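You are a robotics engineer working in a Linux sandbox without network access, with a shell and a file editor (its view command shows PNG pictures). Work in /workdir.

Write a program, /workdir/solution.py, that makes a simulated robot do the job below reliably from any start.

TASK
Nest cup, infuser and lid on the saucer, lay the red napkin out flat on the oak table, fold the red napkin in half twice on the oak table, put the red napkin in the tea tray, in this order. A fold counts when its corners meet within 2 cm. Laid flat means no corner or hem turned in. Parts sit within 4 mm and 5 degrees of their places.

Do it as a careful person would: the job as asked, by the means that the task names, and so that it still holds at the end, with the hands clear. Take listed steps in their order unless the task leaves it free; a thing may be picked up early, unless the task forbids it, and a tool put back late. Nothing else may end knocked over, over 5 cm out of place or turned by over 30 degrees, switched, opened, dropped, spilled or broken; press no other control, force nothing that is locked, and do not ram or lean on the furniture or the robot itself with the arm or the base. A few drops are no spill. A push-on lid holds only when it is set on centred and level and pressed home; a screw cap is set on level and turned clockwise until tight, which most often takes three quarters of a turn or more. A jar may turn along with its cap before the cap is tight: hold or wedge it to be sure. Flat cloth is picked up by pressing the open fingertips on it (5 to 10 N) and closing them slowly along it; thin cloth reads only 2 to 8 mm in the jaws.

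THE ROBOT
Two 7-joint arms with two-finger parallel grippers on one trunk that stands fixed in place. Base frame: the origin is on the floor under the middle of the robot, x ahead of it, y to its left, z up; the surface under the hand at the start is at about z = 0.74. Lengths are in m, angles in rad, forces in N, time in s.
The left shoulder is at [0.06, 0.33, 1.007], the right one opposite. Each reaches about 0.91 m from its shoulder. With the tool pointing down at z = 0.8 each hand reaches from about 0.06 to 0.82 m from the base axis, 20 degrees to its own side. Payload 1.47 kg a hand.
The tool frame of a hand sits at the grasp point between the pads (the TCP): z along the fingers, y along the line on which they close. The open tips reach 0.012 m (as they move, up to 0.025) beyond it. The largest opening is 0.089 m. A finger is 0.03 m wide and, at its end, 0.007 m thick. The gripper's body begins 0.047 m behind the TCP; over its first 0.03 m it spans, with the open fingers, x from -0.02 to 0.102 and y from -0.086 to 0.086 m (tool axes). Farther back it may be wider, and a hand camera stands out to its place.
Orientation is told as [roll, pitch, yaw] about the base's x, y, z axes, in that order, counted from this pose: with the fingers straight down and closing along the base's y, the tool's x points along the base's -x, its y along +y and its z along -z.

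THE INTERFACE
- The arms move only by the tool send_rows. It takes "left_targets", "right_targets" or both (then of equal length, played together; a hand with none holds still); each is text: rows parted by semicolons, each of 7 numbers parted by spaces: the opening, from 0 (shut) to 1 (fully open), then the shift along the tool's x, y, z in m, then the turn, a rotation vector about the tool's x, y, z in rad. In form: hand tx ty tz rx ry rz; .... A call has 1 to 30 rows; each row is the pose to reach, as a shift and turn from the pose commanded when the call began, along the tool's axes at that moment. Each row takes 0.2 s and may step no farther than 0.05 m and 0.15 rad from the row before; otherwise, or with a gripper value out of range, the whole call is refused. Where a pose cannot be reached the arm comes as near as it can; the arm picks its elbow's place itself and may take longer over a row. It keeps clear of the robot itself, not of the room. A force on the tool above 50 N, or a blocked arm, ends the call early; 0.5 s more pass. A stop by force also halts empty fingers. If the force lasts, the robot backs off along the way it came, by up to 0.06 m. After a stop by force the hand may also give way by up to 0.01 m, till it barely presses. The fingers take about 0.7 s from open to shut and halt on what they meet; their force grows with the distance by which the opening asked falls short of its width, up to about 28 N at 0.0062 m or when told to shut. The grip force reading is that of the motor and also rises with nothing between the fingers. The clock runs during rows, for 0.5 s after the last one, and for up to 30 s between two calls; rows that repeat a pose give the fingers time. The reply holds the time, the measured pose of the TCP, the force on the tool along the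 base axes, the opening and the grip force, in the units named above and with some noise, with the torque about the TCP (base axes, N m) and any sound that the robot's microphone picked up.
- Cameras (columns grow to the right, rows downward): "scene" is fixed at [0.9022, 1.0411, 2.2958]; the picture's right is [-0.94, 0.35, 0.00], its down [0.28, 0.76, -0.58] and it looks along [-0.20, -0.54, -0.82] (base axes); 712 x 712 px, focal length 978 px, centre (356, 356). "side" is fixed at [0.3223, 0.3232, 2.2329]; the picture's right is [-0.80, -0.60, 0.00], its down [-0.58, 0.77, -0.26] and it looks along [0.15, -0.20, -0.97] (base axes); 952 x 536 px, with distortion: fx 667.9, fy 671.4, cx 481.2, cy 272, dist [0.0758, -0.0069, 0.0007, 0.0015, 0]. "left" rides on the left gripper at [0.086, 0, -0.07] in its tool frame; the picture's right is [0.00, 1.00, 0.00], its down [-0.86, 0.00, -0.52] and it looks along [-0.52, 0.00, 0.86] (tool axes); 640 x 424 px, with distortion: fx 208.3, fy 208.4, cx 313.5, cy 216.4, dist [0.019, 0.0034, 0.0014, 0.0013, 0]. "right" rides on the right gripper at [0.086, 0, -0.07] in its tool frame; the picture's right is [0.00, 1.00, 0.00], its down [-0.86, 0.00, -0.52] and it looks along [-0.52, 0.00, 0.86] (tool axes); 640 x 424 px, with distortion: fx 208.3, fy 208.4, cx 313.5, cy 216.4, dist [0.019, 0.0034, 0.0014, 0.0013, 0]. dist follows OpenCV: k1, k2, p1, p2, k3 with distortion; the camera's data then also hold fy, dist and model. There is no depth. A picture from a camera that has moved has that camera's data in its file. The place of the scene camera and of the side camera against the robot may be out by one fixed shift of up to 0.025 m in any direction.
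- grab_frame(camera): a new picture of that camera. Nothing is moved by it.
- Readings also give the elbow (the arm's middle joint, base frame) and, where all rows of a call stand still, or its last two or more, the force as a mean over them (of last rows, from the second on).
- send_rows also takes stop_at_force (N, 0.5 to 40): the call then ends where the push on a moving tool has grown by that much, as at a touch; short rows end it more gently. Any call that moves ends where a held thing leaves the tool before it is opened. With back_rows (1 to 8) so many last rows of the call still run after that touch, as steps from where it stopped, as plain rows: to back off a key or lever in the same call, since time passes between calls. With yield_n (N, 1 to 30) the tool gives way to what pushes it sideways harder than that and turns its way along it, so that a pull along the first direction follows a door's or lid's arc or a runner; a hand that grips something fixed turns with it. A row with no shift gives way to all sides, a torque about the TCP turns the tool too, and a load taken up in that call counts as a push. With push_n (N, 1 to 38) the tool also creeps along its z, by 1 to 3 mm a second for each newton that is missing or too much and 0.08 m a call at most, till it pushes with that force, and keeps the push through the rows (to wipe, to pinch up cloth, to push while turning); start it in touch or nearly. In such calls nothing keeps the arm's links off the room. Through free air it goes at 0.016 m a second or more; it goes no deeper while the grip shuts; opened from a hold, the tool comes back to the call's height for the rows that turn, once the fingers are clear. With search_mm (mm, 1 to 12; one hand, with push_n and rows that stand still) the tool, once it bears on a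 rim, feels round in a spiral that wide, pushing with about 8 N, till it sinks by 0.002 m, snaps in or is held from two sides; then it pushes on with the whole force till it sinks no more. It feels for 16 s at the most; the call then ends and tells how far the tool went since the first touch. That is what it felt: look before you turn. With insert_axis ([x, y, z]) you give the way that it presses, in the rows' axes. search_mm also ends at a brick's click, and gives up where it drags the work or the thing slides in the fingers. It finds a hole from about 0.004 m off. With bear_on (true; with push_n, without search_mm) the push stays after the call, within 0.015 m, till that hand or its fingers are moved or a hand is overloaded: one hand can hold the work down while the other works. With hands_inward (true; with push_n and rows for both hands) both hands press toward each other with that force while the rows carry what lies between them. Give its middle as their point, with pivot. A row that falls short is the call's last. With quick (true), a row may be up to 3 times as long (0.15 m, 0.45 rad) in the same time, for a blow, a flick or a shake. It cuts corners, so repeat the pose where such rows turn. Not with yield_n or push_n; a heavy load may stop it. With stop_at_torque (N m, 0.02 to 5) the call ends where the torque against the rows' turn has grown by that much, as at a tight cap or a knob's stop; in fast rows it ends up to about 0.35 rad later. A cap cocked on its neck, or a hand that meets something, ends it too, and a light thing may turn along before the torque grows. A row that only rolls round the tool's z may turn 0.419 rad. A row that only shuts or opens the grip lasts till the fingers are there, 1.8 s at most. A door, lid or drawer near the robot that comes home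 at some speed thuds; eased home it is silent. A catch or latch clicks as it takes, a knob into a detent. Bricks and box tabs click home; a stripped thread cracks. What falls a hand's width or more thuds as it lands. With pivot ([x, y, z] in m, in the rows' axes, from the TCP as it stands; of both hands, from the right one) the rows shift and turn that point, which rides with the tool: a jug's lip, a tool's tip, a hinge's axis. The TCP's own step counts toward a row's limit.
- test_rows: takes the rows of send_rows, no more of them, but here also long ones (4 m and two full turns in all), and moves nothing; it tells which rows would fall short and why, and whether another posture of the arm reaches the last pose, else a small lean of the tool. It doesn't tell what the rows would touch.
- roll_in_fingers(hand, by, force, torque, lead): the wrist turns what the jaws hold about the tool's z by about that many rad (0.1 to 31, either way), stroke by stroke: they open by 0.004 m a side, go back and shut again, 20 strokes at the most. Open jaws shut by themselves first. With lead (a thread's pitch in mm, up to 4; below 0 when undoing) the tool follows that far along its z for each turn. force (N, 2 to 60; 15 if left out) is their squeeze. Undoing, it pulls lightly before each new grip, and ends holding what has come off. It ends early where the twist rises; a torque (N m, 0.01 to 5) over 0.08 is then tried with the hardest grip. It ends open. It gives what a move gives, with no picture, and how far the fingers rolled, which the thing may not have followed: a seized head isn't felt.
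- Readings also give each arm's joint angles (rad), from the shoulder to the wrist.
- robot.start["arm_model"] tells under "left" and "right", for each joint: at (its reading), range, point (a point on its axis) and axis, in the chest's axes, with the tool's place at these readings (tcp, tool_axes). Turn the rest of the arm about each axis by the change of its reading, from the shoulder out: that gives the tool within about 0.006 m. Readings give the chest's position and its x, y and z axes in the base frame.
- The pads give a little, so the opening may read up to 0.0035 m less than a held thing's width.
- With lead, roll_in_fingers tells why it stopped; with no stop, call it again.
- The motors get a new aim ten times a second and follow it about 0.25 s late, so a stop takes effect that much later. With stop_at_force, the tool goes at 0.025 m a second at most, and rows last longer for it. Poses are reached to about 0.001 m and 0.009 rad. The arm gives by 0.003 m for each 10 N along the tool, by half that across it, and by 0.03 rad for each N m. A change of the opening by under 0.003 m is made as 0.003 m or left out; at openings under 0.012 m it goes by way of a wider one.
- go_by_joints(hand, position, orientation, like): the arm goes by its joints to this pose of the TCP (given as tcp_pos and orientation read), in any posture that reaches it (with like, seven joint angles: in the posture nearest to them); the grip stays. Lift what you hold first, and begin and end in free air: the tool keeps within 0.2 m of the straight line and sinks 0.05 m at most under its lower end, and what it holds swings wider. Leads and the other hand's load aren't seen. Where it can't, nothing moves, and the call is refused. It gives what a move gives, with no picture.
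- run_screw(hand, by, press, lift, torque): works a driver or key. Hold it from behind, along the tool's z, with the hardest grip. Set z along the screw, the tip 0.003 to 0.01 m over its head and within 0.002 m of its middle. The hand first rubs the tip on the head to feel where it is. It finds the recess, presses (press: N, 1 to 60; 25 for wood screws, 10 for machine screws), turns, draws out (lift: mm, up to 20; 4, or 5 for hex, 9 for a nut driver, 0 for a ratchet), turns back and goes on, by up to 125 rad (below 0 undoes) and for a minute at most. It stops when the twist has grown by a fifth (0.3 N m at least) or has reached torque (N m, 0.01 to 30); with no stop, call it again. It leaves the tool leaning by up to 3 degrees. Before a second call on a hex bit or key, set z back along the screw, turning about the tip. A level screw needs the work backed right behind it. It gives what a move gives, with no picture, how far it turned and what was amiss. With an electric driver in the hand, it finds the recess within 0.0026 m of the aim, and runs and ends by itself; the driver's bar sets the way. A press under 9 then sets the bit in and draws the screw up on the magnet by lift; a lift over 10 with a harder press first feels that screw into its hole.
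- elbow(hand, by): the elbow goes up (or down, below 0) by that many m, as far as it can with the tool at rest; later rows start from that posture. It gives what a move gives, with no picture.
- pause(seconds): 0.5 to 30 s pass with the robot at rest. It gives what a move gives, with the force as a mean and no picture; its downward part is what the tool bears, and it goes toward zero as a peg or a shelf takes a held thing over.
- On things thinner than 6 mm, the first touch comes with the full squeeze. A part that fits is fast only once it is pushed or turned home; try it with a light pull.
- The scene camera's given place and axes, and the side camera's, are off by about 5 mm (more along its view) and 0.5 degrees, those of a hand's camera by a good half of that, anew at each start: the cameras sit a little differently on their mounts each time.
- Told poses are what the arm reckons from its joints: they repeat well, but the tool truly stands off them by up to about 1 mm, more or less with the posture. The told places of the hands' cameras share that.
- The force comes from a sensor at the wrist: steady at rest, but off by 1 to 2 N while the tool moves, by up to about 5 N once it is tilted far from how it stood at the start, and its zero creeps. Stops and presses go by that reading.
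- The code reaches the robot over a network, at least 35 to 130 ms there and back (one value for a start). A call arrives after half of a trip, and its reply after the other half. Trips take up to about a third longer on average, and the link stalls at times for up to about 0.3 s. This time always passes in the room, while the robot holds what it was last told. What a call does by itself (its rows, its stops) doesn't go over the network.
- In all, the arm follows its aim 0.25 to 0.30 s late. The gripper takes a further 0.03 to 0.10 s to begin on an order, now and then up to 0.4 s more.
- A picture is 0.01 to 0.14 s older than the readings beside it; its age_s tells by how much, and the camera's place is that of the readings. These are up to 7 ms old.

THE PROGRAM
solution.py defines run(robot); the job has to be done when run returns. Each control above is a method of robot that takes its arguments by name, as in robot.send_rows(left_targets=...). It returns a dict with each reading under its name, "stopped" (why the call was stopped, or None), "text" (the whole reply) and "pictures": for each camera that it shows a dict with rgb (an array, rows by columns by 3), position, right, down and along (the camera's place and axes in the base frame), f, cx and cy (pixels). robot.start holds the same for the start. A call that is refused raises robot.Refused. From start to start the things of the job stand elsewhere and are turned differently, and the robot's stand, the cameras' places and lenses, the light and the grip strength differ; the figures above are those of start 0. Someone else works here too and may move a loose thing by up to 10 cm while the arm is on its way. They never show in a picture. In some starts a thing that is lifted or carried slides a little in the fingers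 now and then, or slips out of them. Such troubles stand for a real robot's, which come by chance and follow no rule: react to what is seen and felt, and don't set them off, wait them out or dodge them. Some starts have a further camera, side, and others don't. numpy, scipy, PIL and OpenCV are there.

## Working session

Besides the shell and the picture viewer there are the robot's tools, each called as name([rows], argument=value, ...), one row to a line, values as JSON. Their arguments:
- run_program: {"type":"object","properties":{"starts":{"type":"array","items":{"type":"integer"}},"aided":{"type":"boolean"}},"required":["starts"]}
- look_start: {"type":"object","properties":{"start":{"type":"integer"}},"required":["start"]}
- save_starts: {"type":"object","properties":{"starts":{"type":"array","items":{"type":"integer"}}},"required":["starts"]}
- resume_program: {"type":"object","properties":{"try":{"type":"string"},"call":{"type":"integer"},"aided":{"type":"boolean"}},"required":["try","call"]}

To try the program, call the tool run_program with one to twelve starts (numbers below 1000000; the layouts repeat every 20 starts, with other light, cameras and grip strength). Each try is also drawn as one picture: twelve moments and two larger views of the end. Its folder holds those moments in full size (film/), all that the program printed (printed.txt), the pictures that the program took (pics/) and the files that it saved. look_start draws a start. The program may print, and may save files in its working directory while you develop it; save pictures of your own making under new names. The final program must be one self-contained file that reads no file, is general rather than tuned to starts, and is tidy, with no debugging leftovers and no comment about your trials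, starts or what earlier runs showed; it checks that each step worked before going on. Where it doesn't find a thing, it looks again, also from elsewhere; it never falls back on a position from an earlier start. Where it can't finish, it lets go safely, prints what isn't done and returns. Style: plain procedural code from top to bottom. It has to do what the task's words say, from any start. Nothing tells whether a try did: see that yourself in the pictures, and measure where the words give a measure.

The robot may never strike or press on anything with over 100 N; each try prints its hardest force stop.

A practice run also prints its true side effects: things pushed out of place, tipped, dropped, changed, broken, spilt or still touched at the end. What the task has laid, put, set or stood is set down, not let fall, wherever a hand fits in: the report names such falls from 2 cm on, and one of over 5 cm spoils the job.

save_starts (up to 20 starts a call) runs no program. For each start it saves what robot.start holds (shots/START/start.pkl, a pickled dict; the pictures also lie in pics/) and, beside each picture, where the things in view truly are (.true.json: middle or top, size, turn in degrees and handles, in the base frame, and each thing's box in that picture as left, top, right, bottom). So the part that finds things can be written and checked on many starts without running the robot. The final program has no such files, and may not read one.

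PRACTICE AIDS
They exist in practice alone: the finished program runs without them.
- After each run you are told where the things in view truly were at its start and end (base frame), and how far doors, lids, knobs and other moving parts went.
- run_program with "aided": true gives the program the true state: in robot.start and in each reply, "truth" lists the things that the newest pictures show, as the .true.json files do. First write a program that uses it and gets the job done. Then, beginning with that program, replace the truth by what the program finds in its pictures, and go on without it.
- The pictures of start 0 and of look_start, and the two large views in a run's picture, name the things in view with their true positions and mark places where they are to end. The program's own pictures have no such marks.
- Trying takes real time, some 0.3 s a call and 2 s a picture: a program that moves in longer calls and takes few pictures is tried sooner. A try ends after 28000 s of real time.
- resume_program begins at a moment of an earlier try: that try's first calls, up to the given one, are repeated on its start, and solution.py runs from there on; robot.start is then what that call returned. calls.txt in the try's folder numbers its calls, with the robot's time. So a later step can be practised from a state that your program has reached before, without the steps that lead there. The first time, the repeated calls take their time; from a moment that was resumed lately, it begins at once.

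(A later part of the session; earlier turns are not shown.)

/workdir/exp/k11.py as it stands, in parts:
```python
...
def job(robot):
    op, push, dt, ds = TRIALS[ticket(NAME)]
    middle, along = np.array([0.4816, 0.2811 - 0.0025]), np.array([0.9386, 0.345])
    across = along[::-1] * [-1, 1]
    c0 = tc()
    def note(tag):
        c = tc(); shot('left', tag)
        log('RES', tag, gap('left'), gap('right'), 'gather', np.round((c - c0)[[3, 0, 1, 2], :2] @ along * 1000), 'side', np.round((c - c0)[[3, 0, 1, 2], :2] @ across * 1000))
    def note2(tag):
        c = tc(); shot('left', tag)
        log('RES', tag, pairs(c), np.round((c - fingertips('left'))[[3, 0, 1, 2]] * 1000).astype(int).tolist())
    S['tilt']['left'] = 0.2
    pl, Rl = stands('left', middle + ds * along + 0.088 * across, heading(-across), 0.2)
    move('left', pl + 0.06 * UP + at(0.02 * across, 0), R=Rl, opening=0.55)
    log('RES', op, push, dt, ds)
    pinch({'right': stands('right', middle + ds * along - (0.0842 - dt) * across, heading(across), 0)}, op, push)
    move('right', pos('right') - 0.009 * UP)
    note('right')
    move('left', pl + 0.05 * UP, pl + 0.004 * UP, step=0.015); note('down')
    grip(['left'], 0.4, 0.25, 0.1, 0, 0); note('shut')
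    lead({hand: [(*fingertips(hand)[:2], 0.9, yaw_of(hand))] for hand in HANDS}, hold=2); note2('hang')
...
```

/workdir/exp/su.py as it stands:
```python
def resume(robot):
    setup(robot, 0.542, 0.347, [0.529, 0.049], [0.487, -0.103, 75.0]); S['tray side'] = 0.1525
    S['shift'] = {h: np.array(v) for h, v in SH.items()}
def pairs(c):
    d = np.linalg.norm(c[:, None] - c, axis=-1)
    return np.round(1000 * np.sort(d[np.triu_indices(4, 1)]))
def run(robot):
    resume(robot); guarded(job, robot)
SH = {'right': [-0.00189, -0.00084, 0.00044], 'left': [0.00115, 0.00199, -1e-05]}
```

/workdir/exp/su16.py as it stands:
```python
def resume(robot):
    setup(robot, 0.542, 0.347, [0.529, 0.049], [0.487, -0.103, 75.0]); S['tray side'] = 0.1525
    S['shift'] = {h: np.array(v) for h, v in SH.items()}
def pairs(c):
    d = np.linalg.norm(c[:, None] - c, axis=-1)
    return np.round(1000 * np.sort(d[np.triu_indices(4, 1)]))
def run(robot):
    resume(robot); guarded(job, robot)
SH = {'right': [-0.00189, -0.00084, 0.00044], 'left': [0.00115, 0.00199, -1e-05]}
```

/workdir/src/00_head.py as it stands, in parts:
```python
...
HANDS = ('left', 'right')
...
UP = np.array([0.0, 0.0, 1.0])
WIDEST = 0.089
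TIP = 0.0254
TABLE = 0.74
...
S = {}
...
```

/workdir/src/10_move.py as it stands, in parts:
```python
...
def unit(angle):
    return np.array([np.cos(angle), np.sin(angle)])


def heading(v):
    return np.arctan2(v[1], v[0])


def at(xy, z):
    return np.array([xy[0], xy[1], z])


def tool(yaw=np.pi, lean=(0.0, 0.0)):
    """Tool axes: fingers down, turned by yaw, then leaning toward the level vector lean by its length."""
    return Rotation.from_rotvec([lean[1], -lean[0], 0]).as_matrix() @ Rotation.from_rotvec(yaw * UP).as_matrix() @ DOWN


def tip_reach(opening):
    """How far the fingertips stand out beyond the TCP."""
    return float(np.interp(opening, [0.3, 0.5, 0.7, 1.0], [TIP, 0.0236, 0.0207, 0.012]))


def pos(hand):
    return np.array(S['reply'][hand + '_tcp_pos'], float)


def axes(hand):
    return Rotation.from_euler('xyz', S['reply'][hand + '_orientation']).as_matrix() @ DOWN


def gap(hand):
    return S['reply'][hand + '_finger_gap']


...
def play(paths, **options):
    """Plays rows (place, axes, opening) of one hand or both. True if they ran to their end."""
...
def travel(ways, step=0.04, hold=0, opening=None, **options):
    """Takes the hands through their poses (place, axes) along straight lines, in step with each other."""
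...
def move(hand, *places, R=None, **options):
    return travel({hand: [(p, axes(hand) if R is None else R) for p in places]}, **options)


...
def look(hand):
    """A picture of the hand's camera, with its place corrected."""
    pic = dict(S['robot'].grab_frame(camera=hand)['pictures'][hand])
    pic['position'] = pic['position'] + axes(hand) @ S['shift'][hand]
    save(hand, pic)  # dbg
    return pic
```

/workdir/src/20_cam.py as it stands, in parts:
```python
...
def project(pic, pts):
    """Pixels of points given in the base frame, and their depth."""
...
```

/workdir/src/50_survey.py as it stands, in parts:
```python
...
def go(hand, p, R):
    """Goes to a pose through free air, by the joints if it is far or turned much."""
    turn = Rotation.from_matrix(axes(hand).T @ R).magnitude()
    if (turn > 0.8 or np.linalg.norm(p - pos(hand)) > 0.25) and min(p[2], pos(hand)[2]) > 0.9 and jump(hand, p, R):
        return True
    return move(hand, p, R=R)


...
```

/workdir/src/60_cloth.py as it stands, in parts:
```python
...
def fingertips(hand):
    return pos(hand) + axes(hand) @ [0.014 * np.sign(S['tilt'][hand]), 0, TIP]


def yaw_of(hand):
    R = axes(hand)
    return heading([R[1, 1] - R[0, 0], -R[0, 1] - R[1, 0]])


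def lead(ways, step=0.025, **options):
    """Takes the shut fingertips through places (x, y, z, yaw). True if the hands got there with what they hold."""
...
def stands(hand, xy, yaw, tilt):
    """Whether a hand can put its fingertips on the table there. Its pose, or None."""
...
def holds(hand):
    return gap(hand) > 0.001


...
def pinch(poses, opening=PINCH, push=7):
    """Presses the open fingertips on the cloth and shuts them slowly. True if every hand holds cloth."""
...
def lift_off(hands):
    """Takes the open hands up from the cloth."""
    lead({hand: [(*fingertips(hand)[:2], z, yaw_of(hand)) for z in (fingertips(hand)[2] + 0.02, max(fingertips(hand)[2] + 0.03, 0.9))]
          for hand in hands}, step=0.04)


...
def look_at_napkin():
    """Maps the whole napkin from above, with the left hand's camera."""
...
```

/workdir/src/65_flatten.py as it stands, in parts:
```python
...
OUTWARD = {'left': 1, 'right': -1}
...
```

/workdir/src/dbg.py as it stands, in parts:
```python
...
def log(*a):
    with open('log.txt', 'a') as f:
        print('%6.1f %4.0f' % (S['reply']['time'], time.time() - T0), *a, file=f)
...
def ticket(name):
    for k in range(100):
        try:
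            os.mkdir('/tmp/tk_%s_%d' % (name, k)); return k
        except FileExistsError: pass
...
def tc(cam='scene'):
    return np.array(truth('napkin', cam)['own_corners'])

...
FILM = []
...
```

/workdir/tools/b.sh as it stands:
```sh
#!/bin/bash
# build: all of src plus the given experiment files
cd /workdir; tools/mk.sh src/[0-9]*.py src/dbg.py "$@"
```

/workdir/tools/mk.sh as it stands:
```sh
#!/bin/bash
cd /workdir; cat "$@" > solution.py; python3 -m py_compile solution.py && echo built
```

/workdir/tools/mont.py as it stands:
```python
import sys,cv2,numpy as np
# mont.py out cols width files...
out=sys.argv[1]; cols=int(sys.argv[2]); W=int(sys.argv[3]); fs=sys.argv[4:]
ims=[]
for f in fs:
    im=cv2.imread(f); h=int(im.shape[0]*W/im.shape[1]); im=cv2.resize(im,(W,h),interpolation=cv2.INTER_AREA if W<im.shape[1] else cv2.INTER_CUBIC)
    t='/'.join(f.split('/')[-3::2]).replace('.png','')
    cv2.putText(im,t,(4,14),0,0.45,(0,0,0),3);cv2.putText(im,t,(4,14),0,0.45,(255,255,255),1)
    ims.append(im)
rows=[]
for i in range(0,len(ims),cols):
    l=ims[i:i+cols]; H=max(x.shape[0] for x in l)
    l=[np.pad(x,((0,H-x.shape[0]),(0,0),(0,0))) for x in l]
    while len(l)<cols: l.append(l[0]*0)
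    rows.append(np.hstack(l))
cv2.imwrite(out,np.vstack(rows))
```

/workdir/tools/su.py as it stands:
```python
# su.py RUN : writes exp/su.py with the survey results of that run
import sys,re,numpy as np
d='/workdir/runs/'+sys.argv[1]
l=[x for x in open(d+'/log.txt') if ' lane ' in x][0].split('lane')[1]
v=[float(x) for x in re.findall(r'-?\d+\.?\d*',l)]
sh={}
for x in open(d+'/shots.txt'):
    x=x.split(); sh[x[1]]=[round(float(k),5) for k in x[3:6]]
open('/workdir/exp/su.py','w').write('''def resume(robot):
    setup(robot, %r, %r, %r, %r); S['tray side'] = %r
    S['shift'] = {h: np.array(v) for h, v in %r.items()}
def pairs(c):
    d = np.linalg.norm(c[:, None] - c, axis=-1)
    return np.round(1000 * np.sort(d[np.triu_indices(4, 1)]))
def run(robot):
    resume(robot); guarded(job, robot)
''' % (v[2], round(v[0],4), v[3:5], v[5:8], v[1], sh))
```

View /workdir/view/m.png

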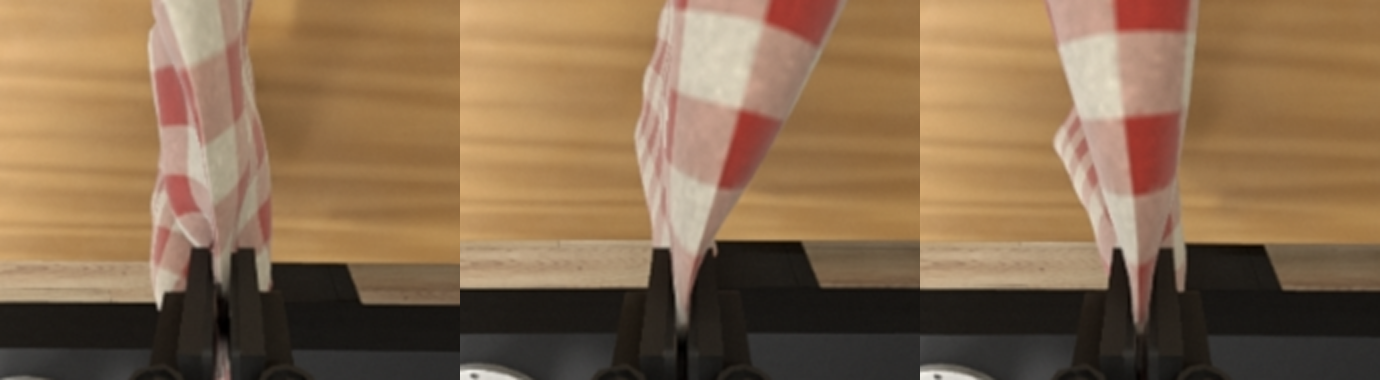

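```bash
cd /workdir; tail -2 runs/071_start10/calls.txt; python tools/su.py 058_start10; cat > exp/k12.py <<'EOF'
def job(robot):
    for k, (p, R) in enumerate([(np.array([0.34, -0.03, 0.9]), tool(np.pi / 2, (0, 0.55))), (np.array([0.23, 0.03, 0.87]), tool(0.7, 0.5 * unit(0.7)))]):
        go('right', p, R)
        pic = look('right')
        u, v = project(pic, np.array([[0.345, 0.125, 0.85]]))[0][0].astype(int)
        im = pic['rgb'][max(v - 130, 0):v + 130, u - 130:u + 130, ::-1].copy()
        cv2.imwrite('f%03d.png' % k, im)
    log(tc(), fingertips('left'))
EOF
tools/b.sh exp/su.py exp/k12.py
```

```text
148 295.5 s grab_frame
149 295.5 s grab_frame
built
```

resume_program(try="071_start10", call=149, aided=true)

```text
start 10: the program ran to its end; ended at 302 s after 5 calls; force stops 0; side effects: napkin is still touched; picture: runs/089_start10/film.png
truly, at the start (base frame, m): green cup middle [0.55, -0.225, 0.783], turned 9.0 degrees; steel infuser middle [0.567, -0.333, 0.777], turned 9.0 degrees; green lid middle [0.46, -0.295, 0.761], turned 9.0 degrees; red napkin middle [0.658, 0.286, 0.76], its own corners [[0.709, 0.285, 0.741], [0.733, 0.219, 0.741], [0.632, 0.209, 0.741], [0.619, 0.426, 0.741]], 28% lying open; oak table top [0.674, -0.185, 0.74], turned 90.0 degrees; tea tray top [0.539, -0.282, 0.746], turned -171.0 degrees; tea tray middle [0.539, -0.282, 0.751], turned -171.0 degrees; saucer middle [0.695, -0.257, 0.752], turned 9.0 degrees
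truly, at the end (base frame, m): green cup middle [0.55, -0.225, 0.783], turned 9.0 degrees; steel infuser middle [0.567, -0.333, 0.777], turned 9.0 degrees; green lid middle [0.46, -0.295, 0.761], turned 9.0 degrees; red napkin middle [0.388, 0.133, 0.86], its own corners [[0.322, 0.142, 0.784], [0.359, 0.125, 0.771], [0.299, 0.13, 0.794], [0.302, 0.12, 0.796]], 8% lying open; oak table top [0.674, -0.185, 0.74], turned 90.0 degrees; tea tray top [0.539, -0.282, 0.746], turned -171.0 degrees
```

```bash
cd /workdir; grep -hv TRUE runs/089_start10/log.txt | cut -c1-200 | tail -22; python tools/mont.py view/m.png 2 600 runs/089_start10/f0*.png
```

```text
 301.7   84 [[0.322 0.142 0.784]
 [0.359 0.126 0.771]
 [0.299 0.13  0.794]
 [0.302 0.12  0.796]] [0.3747 0.1309 0.9169]
```

View /workdir/view/m.png

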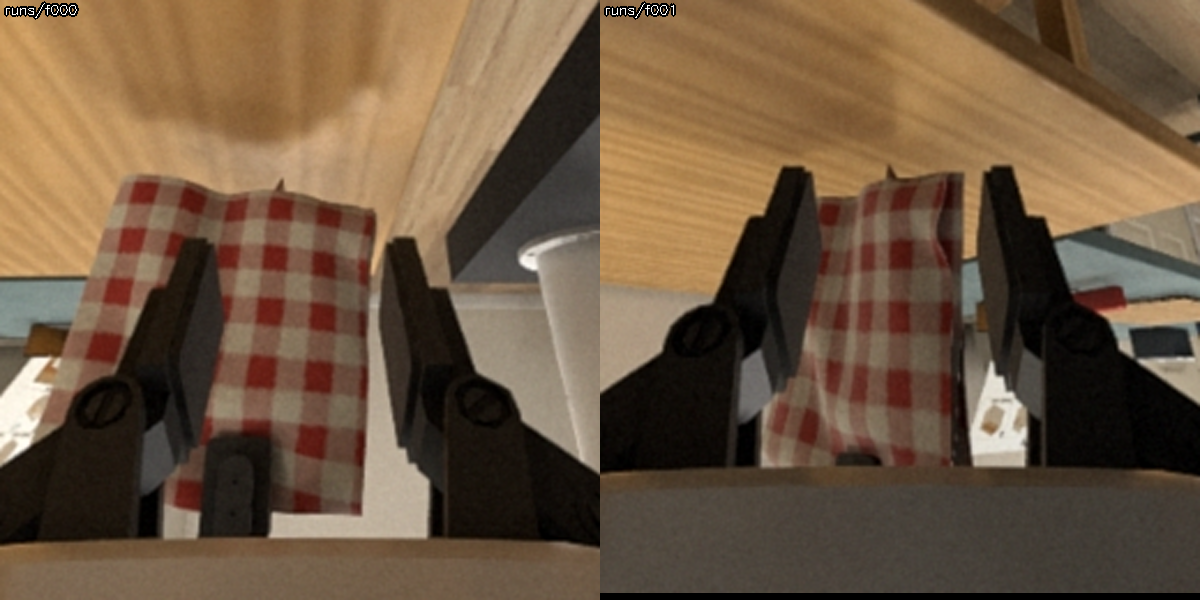

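```bash
cd /workdir; python - <<'EOF'
s=open('exp/k11.py').read()
s=s.replace("op, push, dt, ds = TRIALS","op, push, dt, ds, tilt = TRIALS").replace("heading(across), 0)}","heading(across), tilt)}").replace("S['tilt']['left'] = 0.2","S['tilt']['left'] = 0.2; S['tilt']['right'] = tilt")
s=s[:s.index("NAME =")]+'''NAME = 'k11b'
TRIALS = [(0.85, 7, 0.04, 0, 0.12), (0.85, 7, 0.04, -0.005, 0.12), (0.95, 7, 0.04, -0.003, 0.12)]
'''
open('exp/k11.py','w').write(s)
EOF
tools/b.sh exp/su16.py exp/k11.py; python - <<'EOF'
import sys; sys.path.insert(0,'/workdir')
import numpy as np, solution as s
s.S.update(stack=np.array([0.529,0.049]), tray=np.array([0.487,-0.103])); s.S['tray way']=s.unit(np.radians(75))
middle, along = np.array([0.4816, 0.2811 - 0.0025]), np.array([0.9386, 0.345]); across = along[::-1] * [-1, 1]
for dt in (0.03,0.04,0.05,0.06):
    print(dt,[s.stands('right', middle-(0.0842-dt)*across, s.heading(across), t) is not None for t in (0,0.05,0.12,0.2)])
EOF
```

```text
built
0.03 [False, False, True, True]
0.04 [False, False, True, True]
0.05 [False, False, False, True]
0.06 [False, False, False, True]
```

resume_program(try="075_start16", call=133, aided=true)

```text
start 16: the program ran to its end; ended at 257 s after 18 calls; force stops 0; side effects: napkin is still touched; picture: runs/090_start16/film.png
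truly, at the start (base frame, m): green cup middle [0.439, -0.069, 0.783], turned 75.0 degrees; steel infuser middle [0.545, -0.098, 0.777], turned 75.0 degrees; green lid middle [0.466, -0.18, 0.761], turned 75.0 degrees; red napkin middle [0.625, 0.385, 0.756], its own corners [[0.659, 0.438, 0.74], [0.722, 0.393, 0.747], [0.698, 0.253, 0.741], [0.494, 0.433, 0.741]], 34% lying open; oak table top [0.624, -0.085, 0.74], turned 90.0 degrees; tea tray top [0.487, -0.103, 0.746], turned -105.0 degrees; tea tray middle [0.487, -0.103, 0.751], turned -105.0 degrees; saucer middle [0.529, 0.049, 0.752], turned 75.0 degrees
truly, at the end (base frame, m): green cup middle [0.439, -0.069, 0.783], turned 75.0 degrees; steel infuser middle [0.545, -0.098, 0.777], turned 75.0 degrees; green lid middle [0.466, -0.18, 0.761], turned 75.0 degrees; red napkin middle [0.481, 0.28, 0.842], its own corners [[0.459, 0.303, 0.742], [0.444, 0.348, 0.761], [0.431, 0.344, 0.771], [0.468, 0.353, 0.769]], 8% lying open; oak table top [0.624, -0.085, 0.74], turned 90.0 degrees; tea tray top [0.487, -0.103, 0.746], turned -105.0 degrees; saucer middle [0.529, 0.049, 0.752], turned 75.0 degrees; tea tray middle [0.487, -0.103, 0.751], turned -105.0 degrees
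```

resume_program(try="075_start16", call=133, aided=true)

```text
start 16: the program ran to its end; ended at 247 s after 18 calls; force stops 0; side effects: napkin is still touched; picture: runs/091_start16/film.png
truly, at the start (base frame, m): green cup middle [0.439, -0.069, 0.783], turned 75.0 degrees; steel infuser middle [0.545, -0.098, 0.777], turned 75.0 degrees; green lid middle [0.466, -0.18, 0.761], turned 75.0 degrees; red napkin middle [0.625, 0.385, 0.756], its own corners [[0.659, 0.438, 0.74], [0.722, 0.393, 0.747], [0.698, 0.253, 0.741], [0.494, 0.433, 0.741]], 34% lying open; oak table top [0.624, -0.085, 0.74], turned 90.0 degrees; tea tray top [0.487, -0.103, 0.746], turned -105.0 degrees; tea tray middle [0.487, -0.103, 0.751], turned -105.0 degrees; saucer middle [0.529, 0.049, 0.752], turned 75.0 degrees
truly, at the end (base frame, m): green cup middle [0.439, -0.069, 0.783], turned 75.0 degrees; steel infuser middle [0.545, -0.098, 0.777], turned 75.0 degrees; green lid middle [0.466, -0.18, 0.761], turned 75.0 degrees; red napkin middle [0.481, 0.273, 0.834], its own corners [[0.518, 0.313, 0.741], [0.431, 0.324, 0.748], [0.416, 0.316, 0.76], [0.453, 0.352, 0.772]], 10% lying open; oak table top [0.624, -0.085, 0.74], turned 90.0 degrees; tea tray top [0.487, -0.103, 0.746], turned -105.0 degrees; saucer middle [0.529, 0.049, 0.752], turned 75.0 degrees; tea tray middle [0.487, -0.103, 0.751], turned -105.0 degrees
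```

```bash
cd /workdir; grep -hv TRUE runs/09[01]_start16/log.txt | cut -c1-200 | tail -22; python tools/mont.py view/m.png 4 330 runs/09[01]_start16/f0*.png
```

```text
 221.6    2 RES 0.85 7 0.04 0
 238.7   74    pinched [0.0047]
 239.5   80 RES right 0.0489 0.0047 gather [-16. -17.  14.  17.] side [-24. -25. -24. -24.]
 241.6   89 RES down 0.0489 0.0047 gather [-16. -17.  14.  16.] side [-24. -25. -24. -24.]
 253.7  134 RES shut 0.0029 0.0047 gather [-31. -20.  31.  35.] side [ -7. -18.  -4.   1.]
 256.6  151 RES hang [16. 23. 35. 51. 56. 59.] [[19, -7, -131], [9, -58, -158], [-2, -12, -139], [-15, -16, -130]]
 221.5    2 RES 0.85 7 0.04 -0.005
 238.0   73    pinched [0.0044]
 238.9   79 RES right 0.0489 0.0044 gather [-24. -20.  11.  12.] side [-21. -17. -25. -26.]
 241.0   90 RES down 0.0489 0.0044 gather [-24. -21.  11.  12.] side [-21. -17. -25. -26.]
 243.4  102 RES shut 0.0083 0.0044 gather [-35. -26.  11.  13.] side [ -6. -11. -25. -23.]
 246.3  120 RES hang [ 21.  44.  56.  81.  88. 105.] [[8, -7, -128], [71, -47, -159], [-16, -36, -151], [-32, -44, -140]]
```

View /workdir/view/m.png

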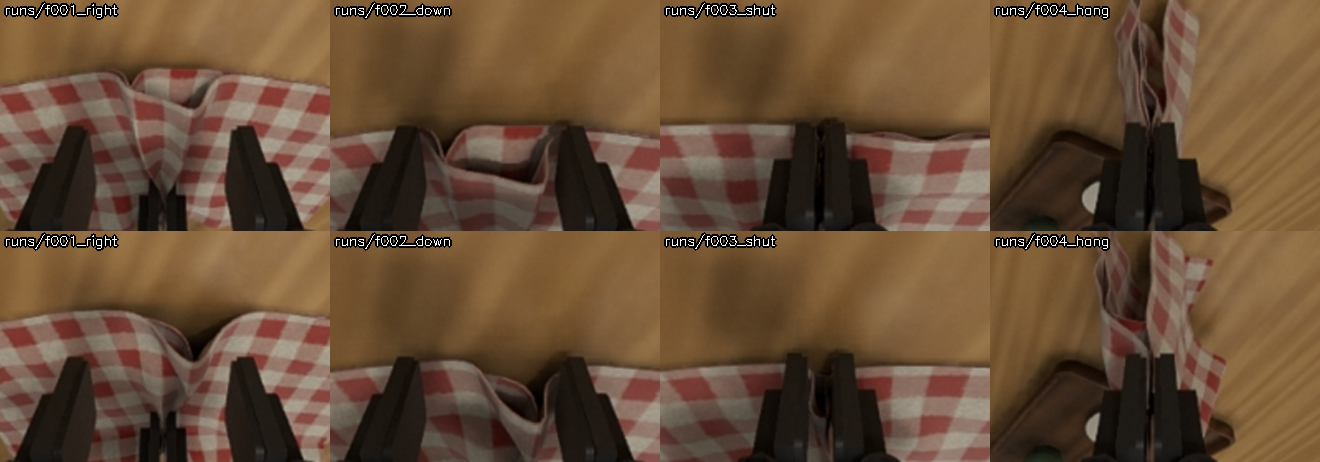

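```bash
cd /workdir; cat > exp/k13.py <<'EOF'
def shot(hand, tag):
    pic = S['robot'].grab_frame(camera=hand)['pictures'][hand]
    u, v = project(pic, (pos(hand) + axes(hand) @ [0.014, 0, TIP])[None])[0][0].astype(int)
    im = pic['rgb'][max(v - 190, 0):v + 30, u - 110:u + 110, ::-1].copy()
    FILM.append(im); cv2.imwrite('f%03d_%s.png' % (len(FILM), tag), im)
def job(robot):
    op, push, dh, ds = TRIALS[ticket(NAME)]
    middle, along = np.array([0.4816, 0.2811 - 0.0025]), np.array([0.9386, 0.345])
    across = along[::-1] * [-1, 1]
    c0 = tc()
    def note(tag):
        c = tc(); shot('left', tag)
        log('RES', tag, gap('left'), 'gather', np.round((c - c0)[[3, 0, 1, 2], :2] @ along * 1000), 'side', np.round((c - c0)[[3, 0, 1, 2], :2] @ across * 1000))
    def note2(tag):
        c = tc(); shot('left', tag)
        log('RES', tag, pairs(c), np.round((c - fingertips('left'))[[3, 0, 1, 2]] * 1000).astype(int).tolist())
    move('right', pos('right') + [0, -0.1, 0.1])
    log('RES', op, push, dh, ds)
    pinch({'left': stands('left', middle + ds * along + (0.0842 - dh) * across, heading(-across), 0)}, op, push)
    note('pinch')
    lead({hand: [(*fingertips(hand)[:2], 0.9, yaw_of(hand))] for hand in ['left']}, hold=2); note2('hang')
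NAME = 'k13a'
TRIALS = [(0.85, 7, 0.075, 0), (0.85, 7, 0.045, -0.001), (0.85, 7, 0.06, -0.006), (0.62, 9, 0.06, -0.008)]
EOF
tools/b.sh exp/su16.py exp/k13.py
```

```text
built
```

resume_program(try="075_start16", call=133, aided=true)

```text
start 16: the program ran to its end; ended at 240 s after 11 calls; force stops 0; side effects: napkin is still touched; picture: runs/092_start16/film.png
truly, at the start (base frame, m): green cup middle [0.439, -0.069, 0.783], turned 75.0 degrees; steel infuser middle [0.545, -0.098, 0.777], turned 75.0 degrees; green lid middle [0.466, -0.18, 0.761], turned 75.0 degrees; red napkin middle [0.625, 0.385, 0.756], its own corners [[0.659, 0.438, 0.74], [0.722, 0.393, 0.747], [0.698, 0.253, 0.741], [0.494, 0.433, 0.741]], 34% lying open; oak table top [0.624, -0.085, 0.74], turned 90.0 degrees; tea tray top [0.487, -0.103, 0.746], turned -105.0 degrees; tea tray middle [0.487, -0.103, 0.751], turned -105.0 degrees; saucer middle [0.529, 0.049, 0.752], turned 75.0 degrees
truly, at the end (base frame, m): green cup middle [0.439, -0.069, 0.783], turned 75.0 degrees; steel infuser middle [0.545, -0.098, 0.777], turned 75.0 degrees; green lid middle [0.466, -0.18, 0.761], turned 75.0 degrees; red napkin middle [0.481, 0.282, 0.838], its own corners [[0.471, 0.352, 0.746], [0.461, 0.345, 0.744], [0.429, 0.344, 0.774], [0.475, 0.359, 0.765]], 7% lying open; oak table top [0.624, -0.085, 0.74], turned 90.0 degrees; tea tray top [0.487, -0.103, 0.746], turned -105.0 degrees; saucer middle [0.529, 0.049, 0.752], turned 75.0 degrees; tea tray middle [0.487, -0.103, 0.751], turned -105.0 degrees
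```

resume_program(try="075_start16", call=133, aided=true)

```text
start 16: the program ran to its end; ended at 233 s after 11 calls; force stops 0; side effects: napkin is still touched; picture: runs/093_start16/film.png
truly, at the start (base frame, m): green cup middle [0.439, -0.069, 0.783], turned 75.0 degrees; steel infuser middle [0.545, -0.098, 0.777], turned 75.0 degrees; green lid middle [0.466, -0.18, 0.761], turned 75.0 degrees; red napkin middle [0.625, 0.385, 0.756], its own corners [[0.659, 0.438, 0.74], [0.722, 0.393, 0.747], [0.698, 0.253, 0.741], [0.494, 0.433, 0.741]], 34% lying open; oak table top [0.624, -0.085, 0.74], turned 90.0 degrees; tea tray top [0.487, -0.103, 0.746], turned -105.0 degrees; tea tray middle [0.487, -0.103, 0.751], turned -105.0 degrees; saucer middle [0.529, 0.049, 0.752], turned 75.0 degrees
truly, at the end (base frame, m): green cup middle [0.439, -0.069, 0.783], turned 75.0 degrees; steel infuser middle [0.545, -0.098, 0.777], turned 75.0 degrees; green lid middle [0.466, -0.18, 0.761], turned 75.0 degrees; red napkin middle [0.472, 0.297, 0.836], its own corners [[0.441, 0.401, 0.778], [0.438, 0.354, 0.767], [0.422, 0.35, 0.776], [0.482, 0.368, 0.774]], 10% lying open; oak table top [0.624, -0.085, 0.74], turned 90.0 degrees; tea tray top [0.487, -0.103, 0.746], turned -105.0 degrees; saucer middle [0.529, 0.049, 0.752], turned 75.0 degrees; tea tray middle [0.487, -0.103, 0.751], turned -105.0 degrees
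```

resume_program(try="075_start16", call=133, aided=true)

```text
start 16: the program ran to its end; ended at 236 s after 11 calls; force stops 0; side effects: napkin is still touched; picture: runs/094_start16/film.png
truly, at the start (base frame, m): green cup middle [0.439, -0.069, 0.783], turned 75.0 degrees; steel infuser middle [0.545, -0.098, 0.777], turned 75.0 degrees; green lid middle [0.466, -0.18, 0.761], turned 75.0 degrees; red napkin middle [0.625, 0.385, 0.756], its own corners [[0.659, 0.438, 0.74], [0.722, 0.393, 0.747], [0.698, 0.253, 0.741], [0.494, 0.433, 0.741]], 34% lying open; oak table top [0.624, -0.085, 0.74], turned 90.0 degrees; tea tray top [0.487, -0.103, 0.746], turned -105.0 degrees; tea tray middle [0.487, -0.103, 0.751], turned -105.0 degrees; saucer middle [0.529, 0.049, 0.752], turned 75.0 degrees
truly, at the end (base frame, m): green cup middle [0.439, -0.069, 0.783], turned 75.0 degrees; steel infuser middle [0.545, -0.098, 0.777], turned 75.0 degrees; green lid middle [0.466, -0.18, 0.761], turned 75.0 degrees; red napkin middle [0.475, 0.301, 0.798], its own corners [[0.599, 0.407, 0.741], [0.32, 0.31, 0.741], [0.444, 0.338, 0.766], [0.452, 0.352, 0.748]], 29% lying open; oak table top [0.624, -0.085, 0.74], turned 90.0 degrees; tea tray top [0.487, -0.103, 0.746], turned -105.0 degrees; saucer middle [0.529, 0.049, 0.752], turned 75.0 degrees; tea tray middle [0.487, -0.103, 0.751], turned -105.0 degrees
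```

resume_program(try="075_start16", call=133, aided=true)

```text
start 16: the program ran to its end; ended at 239 s after 11 calls; force stops 0; side effects: napkin is still touched; picture: runs/095_start16/film.png
truly, at the start (base frame, m): green cup middle [0.439, -0.069, 0.783], turned 75.0 degrees; steel infuser middle [0.545, -0.098, 0.777], turned 75.0 degrees; green lid middle [0.466, -0.18, 0.761], turned 75.0 degrees; red napkin middle [0.625, 0.385, 0.756], its own corners [[0.659, 0.438, 0.74], [0.722, 0.393, 0.747], [0.698, 0.253, 0.741], [0.494, 0.433, 0.741]], 34% lying open; oak table top [0.624, -0.085, 0.74], turned 90.0 degrees; tea tray top [0.487, -0.103, 0.746], turned -105.0 degrees; tea tray middle [0.487, -0.103, 0.751], turned -105.0 degrees; saucer middle [0.529, 0.049, 0.752], turned 75.0 degrees
truly, at the end (base frame, m): green cup middle [0.439, -0.069, 0.783], turned 75.0 degrees; steel infuser middle [0.545, -0.098, 0.777], turned 75.0 degrees; green lid middle [0.466, -0.18, 0.761], turned 75.0 degrees; red napkin middle [0.477, 0.289, 0.83], its own corners [[0.454, 0.375, 0.741], [0.437, 0.356, 0.767], [0.406, 0.335, 0.779], [0.468, 0.385, 0.768]], 11% lying open; oak table top [0.624, -0.085, 0.74], turned 90.0 degrees; tea tray top [0.487, -0.103, 0.746], turned -105.0 degrees; saucer middle [0.529, 0.049, 0.752], turned 75.0 degrees; tea tray middle [0.487, -0.103, 0.751], turned -105.0 degrees
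```

```bash
cd /workdir; grep -h RES runs/09[2-5]_start16/log.txt | cut -c1-200 | tail -22; python tools/mont.py view/m.png 4 330 runs/09[2-5]_start16/f0*.png
```

```text
 221.9    3 RES 0.85 7 0.075 0
 237.2   61 RES pinch 0.0023 gather [-31. -21.  26.  36.] side [-4. -2. -3. -1.]
 240.2   79 RES hang [11. 21. 28. 45. 48. 51.] [[-5, 72, -135], [-9, 65, -154], [-17, 58, -156], [-50, 57, -125]]
 221.9    3 RES 0.85 7 0.045 -0.001
 230.5   37 RES pinch 0.0031 gather [-65. -49.  38.  41.] side [38. 43. 13. 16.]
 233.2   53 RES hang [19. 43. 51. 52. 57. 59.] [[11, 49, -127], [-24, 87, -122], [-30, 38, -133], [-46, 34, -124]]
 221.9    3 RES 0.85 7 0.06 -0.006
 233.2   44 RES pinch 0.0125 gather [-30. -17.  26.  29.] side [ 0. -0.  5.  5.]
 236.1   58 RES hang [ 25. 130. 138. 157. 172. 295.] [[-16, 52, -152], [131, 108, -159], [-148, 11, -159], [-24, 38, -133]]
 221.9    2 RES 0.62 9 0.06 -0.008
 235.4   50 RES pinch 0.0031 gather [-26. -18.  29.  29.] side [3. 1. 6. 6.]
 238.3   63 RES hang [37. 39. 40. 53. 76. 92.] [[15, 87, -131], [-11, 77, -159], [-29, 57, -133], [-61, 36, -120]]
```

View /workdir/view/m.png

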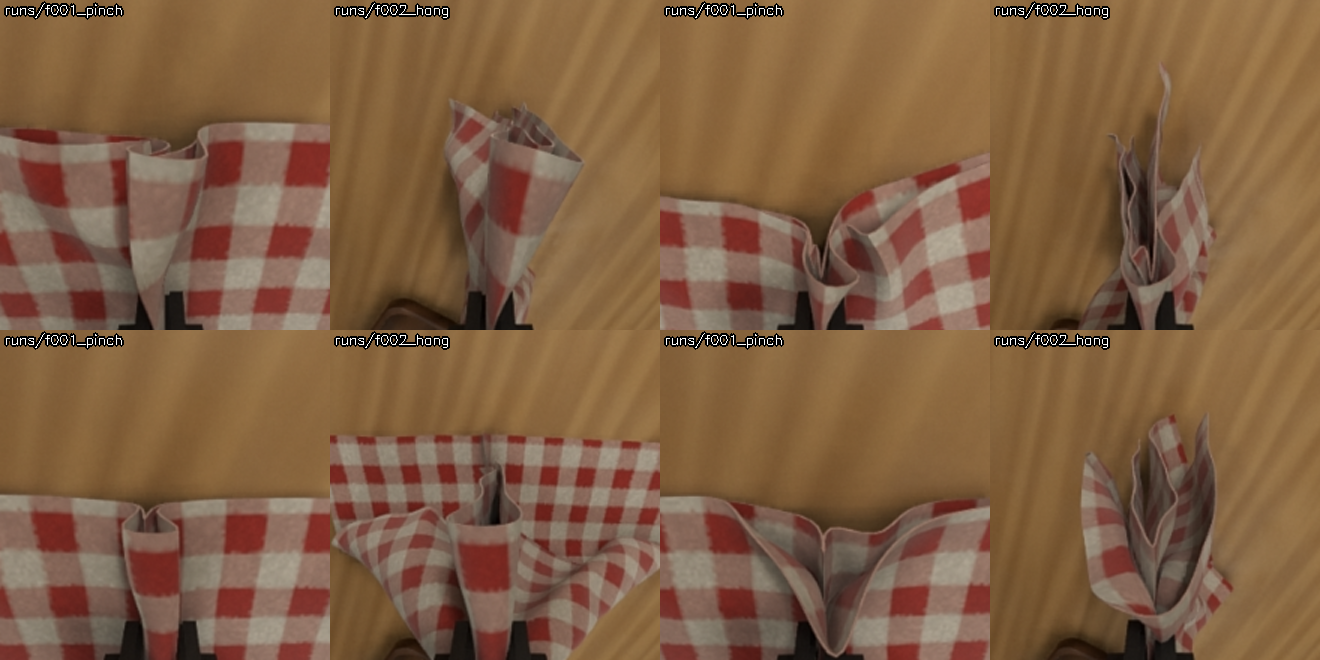

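```bash
cd /workdir; cat > exp/k14.py <<'EOF'
def shot(hand, tag):
    pic = S['robot'].grab_frame(camera=hand)['pictures'][hand]
    u, v = project(pic, (pos(hand) + axes(hand) @ [0.014, 0, TIP])[None])[0][0].astype(int)
    im = pic['rgb'][max(v - 80, 0):v + 40, u - 90:u + 90, ::-1].copy()
    FILM.append(im); cv2.imwrite('f%03d_%s.png' % (len(FILM), tag), im)
def scoop(hand, edge, inward, yaw, op, outside, roll, still, push=7, note=None):
    R = tool(yaw, inward * roll)
    p = at(edge + inward * (op * WIDEST / 2 - outside), TABLE + 0.003 + roll * op * WIDEST / 2) - R @ [0, 0, tip_reach(op)]
    travel({hand: [(p + 0.03 * UP, R), (p, R)]}, step=0.02, opening=op)
    play({hand: [(pos(hand), R, op)] * 5}, push_n=push)
    p = pos(hand)
    gs = list(np.linspace(op, 0.1, round((op - 0.1) / 0.06) + 1)) + [0, 0]
    k = len(gs) // 2
    for part in (gs[:k], gs[k:]):
        z = pos(hand)[2]
        play({hand: [(at(p[:2] + still * inward * (op - g) * WIDEST / 2, z), R, g) for g in part]}, push_n=push)
        note('g')
def job(robot):
    middle, along = np.array([0.4816, 0.2811 - 0.0025]), np.array([0.9386, 0.345])
    across = along[::-1] * [-1, 1]
    move('right', pos('right') + [0, -0.15, 0.1])
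    move('left', at(middle + 0.07 * across, 0.83), R=tool(heading(-along)))
    for ds, op, outside, roll, still in TRIALS[ticket(NAME)]:
        c0 = tc()
        def note(tag):
            c = tc(); shot('left', tag)
            log('RES', tag, gap('left'), 'along', np.round((c - c0)[[3, 0, 1, 2], :2] @ along * 1000), 'side', np.round((c - c0)[[3, 0, 1, 2], :2] @ across * 1000))
        log('RES', ds, op, outside, roll, still)
        scoop('left', middle + ds * along + 0.0842 * across, -across, heading(-along), op, outside, roll, still, note=note)
        move('left', pos('left') + 0.04 * UP, step=0.015); note('up')
        if holds('left'): break
NAME = 'k14a'
TRIALS = [[(0, 0.55, 0.008, 0.06, 1), (0, 0.55, 0.008, 0.2, 1)], [(0, 0.5, 0.006, 0.04, 0), (0, 0.7, 0.008, 0.1, 0)]]
EOF
tools/b.sh exp/su16.py exp/k14.py
```

```text
built
```

resume_program(try="075_start16", call=133, aided=true)

```text
start 16: the program ran to its end; ended at 234 s after 14 calls; force stops 0; side effects: napkin is still touched; picture: runs/096_start16/film.png
truly, at the start (base frame, m): green cup middle [0.439, -0.069, 0.783], turned 75.0 degrees; steel infuser middle [0.545, -0.098, 0.777], turned 75.0 degrees; green lid middle [0.466, -0.18, 0.761], turned 75.0 degrees; red napkin middle [0.625, 0.385, 0.756], its own corners [[0.659, 0.438, 0.74], [0.722, 0.393, 0.747], [0.698, 0.253, 0.741], [0.494, 0.433, 0.741]], 34% lying open; oak table top [0.624, -0.085, 0.74], turned 90.0 degrees; tea tray top [0.487, -0.103, 0.746], turned -105.0 degrees; tea tray middle [0.487, -0.103, 0.751], turned -105.0 degrees; saucer middle [0.529, 0.049, 0.752], turned 75.0 degrees
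truly, at the end (base frame, m): green cup middle [0.439, -0.069, 0.783], turned 75.0 degrees; steel infuser middle [0.545, -0.098, 0.777], turned 75.0 degrees; green lid middle [0.466, -0.18, 0.761], turned 75.0 degrees; red napkin middle [0.485, 0.273, 0.746], its own corners [[0.601, 0.409, 0.741], [0.315, 0.305, 0.741], [0.32, 0.304, 0.744], [0.586, 0.404, 0.742]], 48% lying open; oak table top [0.624, -0.085, 0.74], turned 90.0 degrees; tea tray top [0.487, -0.103, 0.746], turned -105.0 degrees; saucer middle [0.529, 0.049, 0.752], turned 75.0 degrees; tea tray middle [0.487, -0.103, 0.751], turned -105.0 degrees
```

resume_program(try="075_start16", call=133, aided=true)

```text
start 16: the program ran to its end; ended at 235 s after 14 calls; force stops 0; side effects: napkin is still touched; picture: runs/097_start16/film.png
truly, at the start (base frame, m): green cup middle [0.439, -0.069, 0.783], turned 75.0 degrees; steel infuser middle [0.545, -0.098, 0.777], turned 75.0 degrees; green lid middle [0.466, -0.18, 0.761], turned 75.0 degrees; red napkin middle [0.625, 0.385, 0.756], its own corners [[0.659, 0.438, 0.74], [0.722, 0.393, 0.747], [0.698, 0.253, 0.741], [0.494, 0.433, 0.741]], 34% lying open; oak table top [0.624, -0.085, 0.74], turned 90.0 degrees; tea tray top [0.487, -0.103, 0.746], turned -105.0 degrees; tea tray middle [0.487, -0.103, 0.751], turned -105.0 degrees; saucer middle [0.529, 0.049, 0.752], turned 75.0 degrees
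truly, at the end (base frame, m): green cup middle [0.439, -0.069, 0.783], turned 75.0 degrees; steel infuser middle [0.545, -0.098, 0.777], turned 75.0 degrees; green lid middle [0.466, -0.18, 0.761], turned 75.0 degrees; red napkin middle [0.473, 0.299, 0.749], its own corners [[0.568, 0.438, 0.741], [0.299, 0.312, 0.741], [0.3, 0.312, 0.744], [0.569, 0.439, 0.744]], 46% lying open; oak table top [0.624, -0.085, 0.74], turned 90.0 degrees; tea tray top [0.487, -0.103, 0.746], turned -105.0 degrees; saucer middle [0.529, 0.049, 0.752], turned 75.0 degrees; tea tray middle [0.487, -0.103, 0.751], turned -105.0 degrees
```

```bash
cd /workdir; grep -hE "RES|rror" runs/09[67]_start16/log.txt | cut -c1-200 | tail -22; python tools/mont.py view/m.png 3 400 runs/09[67]_start16/f0*.png
```

```text
 225.2    7 RES 0 0.55 0.008 0.06 1
 230.1   21 RES g 0.0276 along [-2. -1.  2.  2.] side [-0.  0.  0.  0.]
 232.2   32 RES g 0.0021 along [-19. -13.  22.  20.] side [-3. -1.  2.  3.]
 233.7   40 RES up 0.0021 along [-25. -13.  19.  25.] side [-2. -1.  0.  5.]
 225.2    5 RES 0 0.5 0.006 0.04 0
 230.9   23 RES g 0.0229 along [-5. -6.  2.  2.] side [7. 9. 5. 7.]
 233.4   37 RES g 0.0029 along [-16. -22.  10.   6.] side [25. 27. 10. 13.]
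 234.9   45 RES up 0.0023 along [-28. -34.   7.   9.] side [36. 37. 12. 19.]
```

View /workdir/view/m.png

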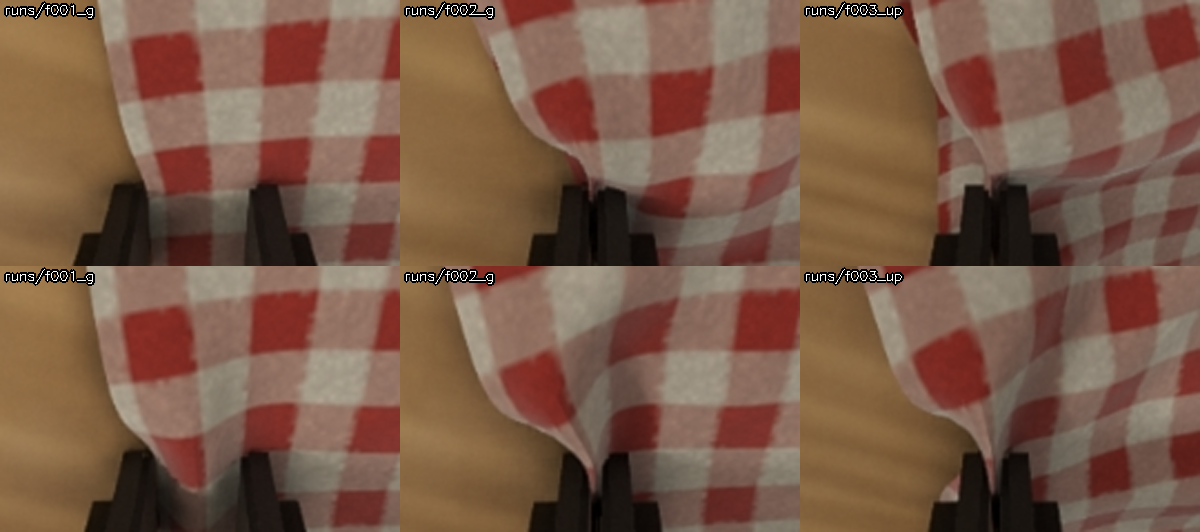

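```bash
cd /workdir; cat > exp/k15.py <<'EOF'
def shot(hand, tag):
    pic = S['robot'].grab_frame(camera=hand)['pictures'][hand]
    u, v = project(pic, (pos(hand) + axes(hand) @ [0.014, 0, TIP])[None])[0][0].astype(int)
    im = pic['rgb'][max(v - 70, 0):v + 50, u - 90:u + 90, ::-1].copy()
    FILM.append(im); cv2.imwrite('f%03d_%s.png' % (len(FILM), tag), im)
middle, along = np.array([0.4816, 0.2811 - 0.0025]), np.array([0.9386, 0.345])
across = along[::-1] * [-1, 1]
def note(tag, hands=HANDS):
    c = tc()[[3, 0, 1, 2]] - at(middle, TABLE)
    for h in hands: shot(h, tag)
    log('RES', tag, gap('left'), gap('right'), 'along', np.round(c[:, :2] @ along * 1000), 'side', np.round(c[:, :2] @ across * 1000), 'z', np.round(c[:, 2] * 1000), pairs(c)[-1])
def job(robot):
    op, outside, roll, dl, dr, push = TRIALS[ticket(NAME)]
    end = middle - 0.1685 * along
    poses = {}
    spots = {'left': end + (0.0842 - dl) * across, 'right': end - (0.0842 - dr) * across}
    yaws = {hand: heading(-OUTWARD[hand] * across) for hand in HANDS}
    for hand in HANDS:
        R = tool(yaws[hand], along * roll)
        poses[hand] = at(spots[hand] + along * (op * WIDEST / 2 - outside), TABLE + 0.002) - R @ [0, 0, TIP], R
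    travel({hand: [(p + 0.06 * UP, R)] for hand, (p, R) in poses.items()}, opening=op)
    note('start')
    pinch(poses, op, push); note('pinch')
    depth = op * WIDEST - outside
    places = lambda *steps: {hand: [(*(spots[hand] + s * along), TABLE + z, yaws[hand]) for s, z in steps] for hand in HANDS}
    lead(places((0.045, 0.04))); note('up')
    r = 0.1685 - depth
    arc = [(0.1685 + (r - 0.004) * np.sin(a), 0.012 + (r - 0.02) * np.cos(a)) for a in np.radians([-30, 0, 25, 45, 65, 80])]
    lead(places(*arc[:3]), step=0.02); note('top', HANDS[:1])
    lead(places(*arc[3:]), step=0.015); note('low', HANDS[:1])
    lead(places((0.337 - depth, 0.008)), step=0.008); note('down', HANDS[:1])
    play({hand: [(pos(hand) + at(along, 0) * g * WIDEST / 2, axes(hand), g) for g in np.linspace(0.08, 0.55, 7)] for hand in HANDS}); note('open')
    lift_off(HANDS); note('end', ())
    S['napkin'] = middle + 0.08 * along
    look_at_napkin()
NAME = 'k15a'
TRIALS = [(0.5, 0.006, 0.04, 0.017, 0.03, 7)]
EOF
tools/b.sh exp/su16.py exp/k15.py
```

```text
built
```

resume_program(try="075_start16", call=133, aided=true)

```text
start 16: the program ran to its end; ended at 257 s after 35 calls; force stops 0; side effects: none; picture: runs/098_start16/film.png
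truly, at the start (base frame, m): green cup middle [0.439, -0.069, 0.783], turned 75.0 degrees; steel infuser middle [0.545, -0.098, 0.777], turned 75.0 degrees; green lid middle [0.466, -0.18, 0.761], turned 75.0 degrees; red napkin middle [0.625, 0.385, 0.756], its own corners [[0.659, 0.438, 0.74], [0.722, 0.393, 0.747], [0.698, 0.253, 0.741], [0.494, 0.433, 0.741]], 34% lying open; oak table top [0.624, -0.085, 0.74], turned 90.0 degrees; tea tray top [0.487, -0.103, 0.746], turned -105.0 degrees; tea tray middle [0.487, -0.103, 0.751], turned -105.0 degrees; saucer middle [0.529, 0.049, 0.752], turned 75.0 degrees
truly, at the end (base frame, m): green cup middle [0.439, -0.069, 0.783], turned 75.0 degrees; steel infuser middle [0.545, -0.098, 0.777], turned 75.0 degrees; green lid middle [0.466, -0.18, 0.761], turned 75.0 degrees; red napkin middle [0.563, 0.315, 0.744], its own corners [[0.59, 0.421, 0.741], [0.617, 0.396, 0.754], [0.633, 0.409, 0.757], [0.585, 0.42, 0.742]], 28% lying open; oak table top [0.624, -0.085, 0.74], turned 90.0 degrees; tea tray top [0.487, -0.103, 0.746], turned -105.0 degrees; saucer middle [0.529, 0.049, 0.752], turned 75.0 degrees; tea tray middle [0.487, -0.103, 0.751], turned -105.0 degrees
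```

```bash
cd /workdir; grep -hE "RES|rror|stop" runs/098_start16/log.txt | cut -c1-200 | tail -22; python tools/mont.py view/m.png 4 330 runs/098_start16/f0*.png runs/098_start16/v01.jpg
```

```text
 222.7    5 RES start 0.0447 0.0445 along [ 167.  170. -167. -168.] side [84. 83. 82. 75.] z [ 1.  1.  1. 10.] 339.0
 235.4   64 RES pinch 0.0023 0.0023 along [ 145.  151. -156. -152.] side [95. 94. 74. 74.] z [ 1.  1.  0. 12.] 308.0
 236.8   73 RES up 0.0023 0.0023 along [ 145.  151. -126. -123.] side [95. 94. 70. 76.] z [ 1.  1. 27. 43.] 279.0
 240.6   92 RES top 0.0023 0.0023 along [144. 150.  50.  52.] side [96. 94. 69. 75.] z [  1.   1.  97. 113.] 150.0
 243.5  107 RES low 0.0023 0.0023 along [145. 150. 122. 124.] side [96. 94. 70. 74.] z [ 2.  1. 17. 32.] 45.0
 245.2  116 RES down 0.0023 0.0023 along [145. 150. 123. 131.] side [96. 94. 63. 74.] z [ 2.  1.  4. 15.] 42.0
 247.5  127 RES open 0.0484 0.0491 along [146. 151. 126. 141.] side [97. 95. 61. 73.] z [ 2.  1.  8. 19.] 43.0
 249.9  134 RES end 0.0484 0.0491 along [146. 151. 168. 187.] side [97. 96. 63. 70.] z [ 2.  1. 14. 17.] 51.0
```

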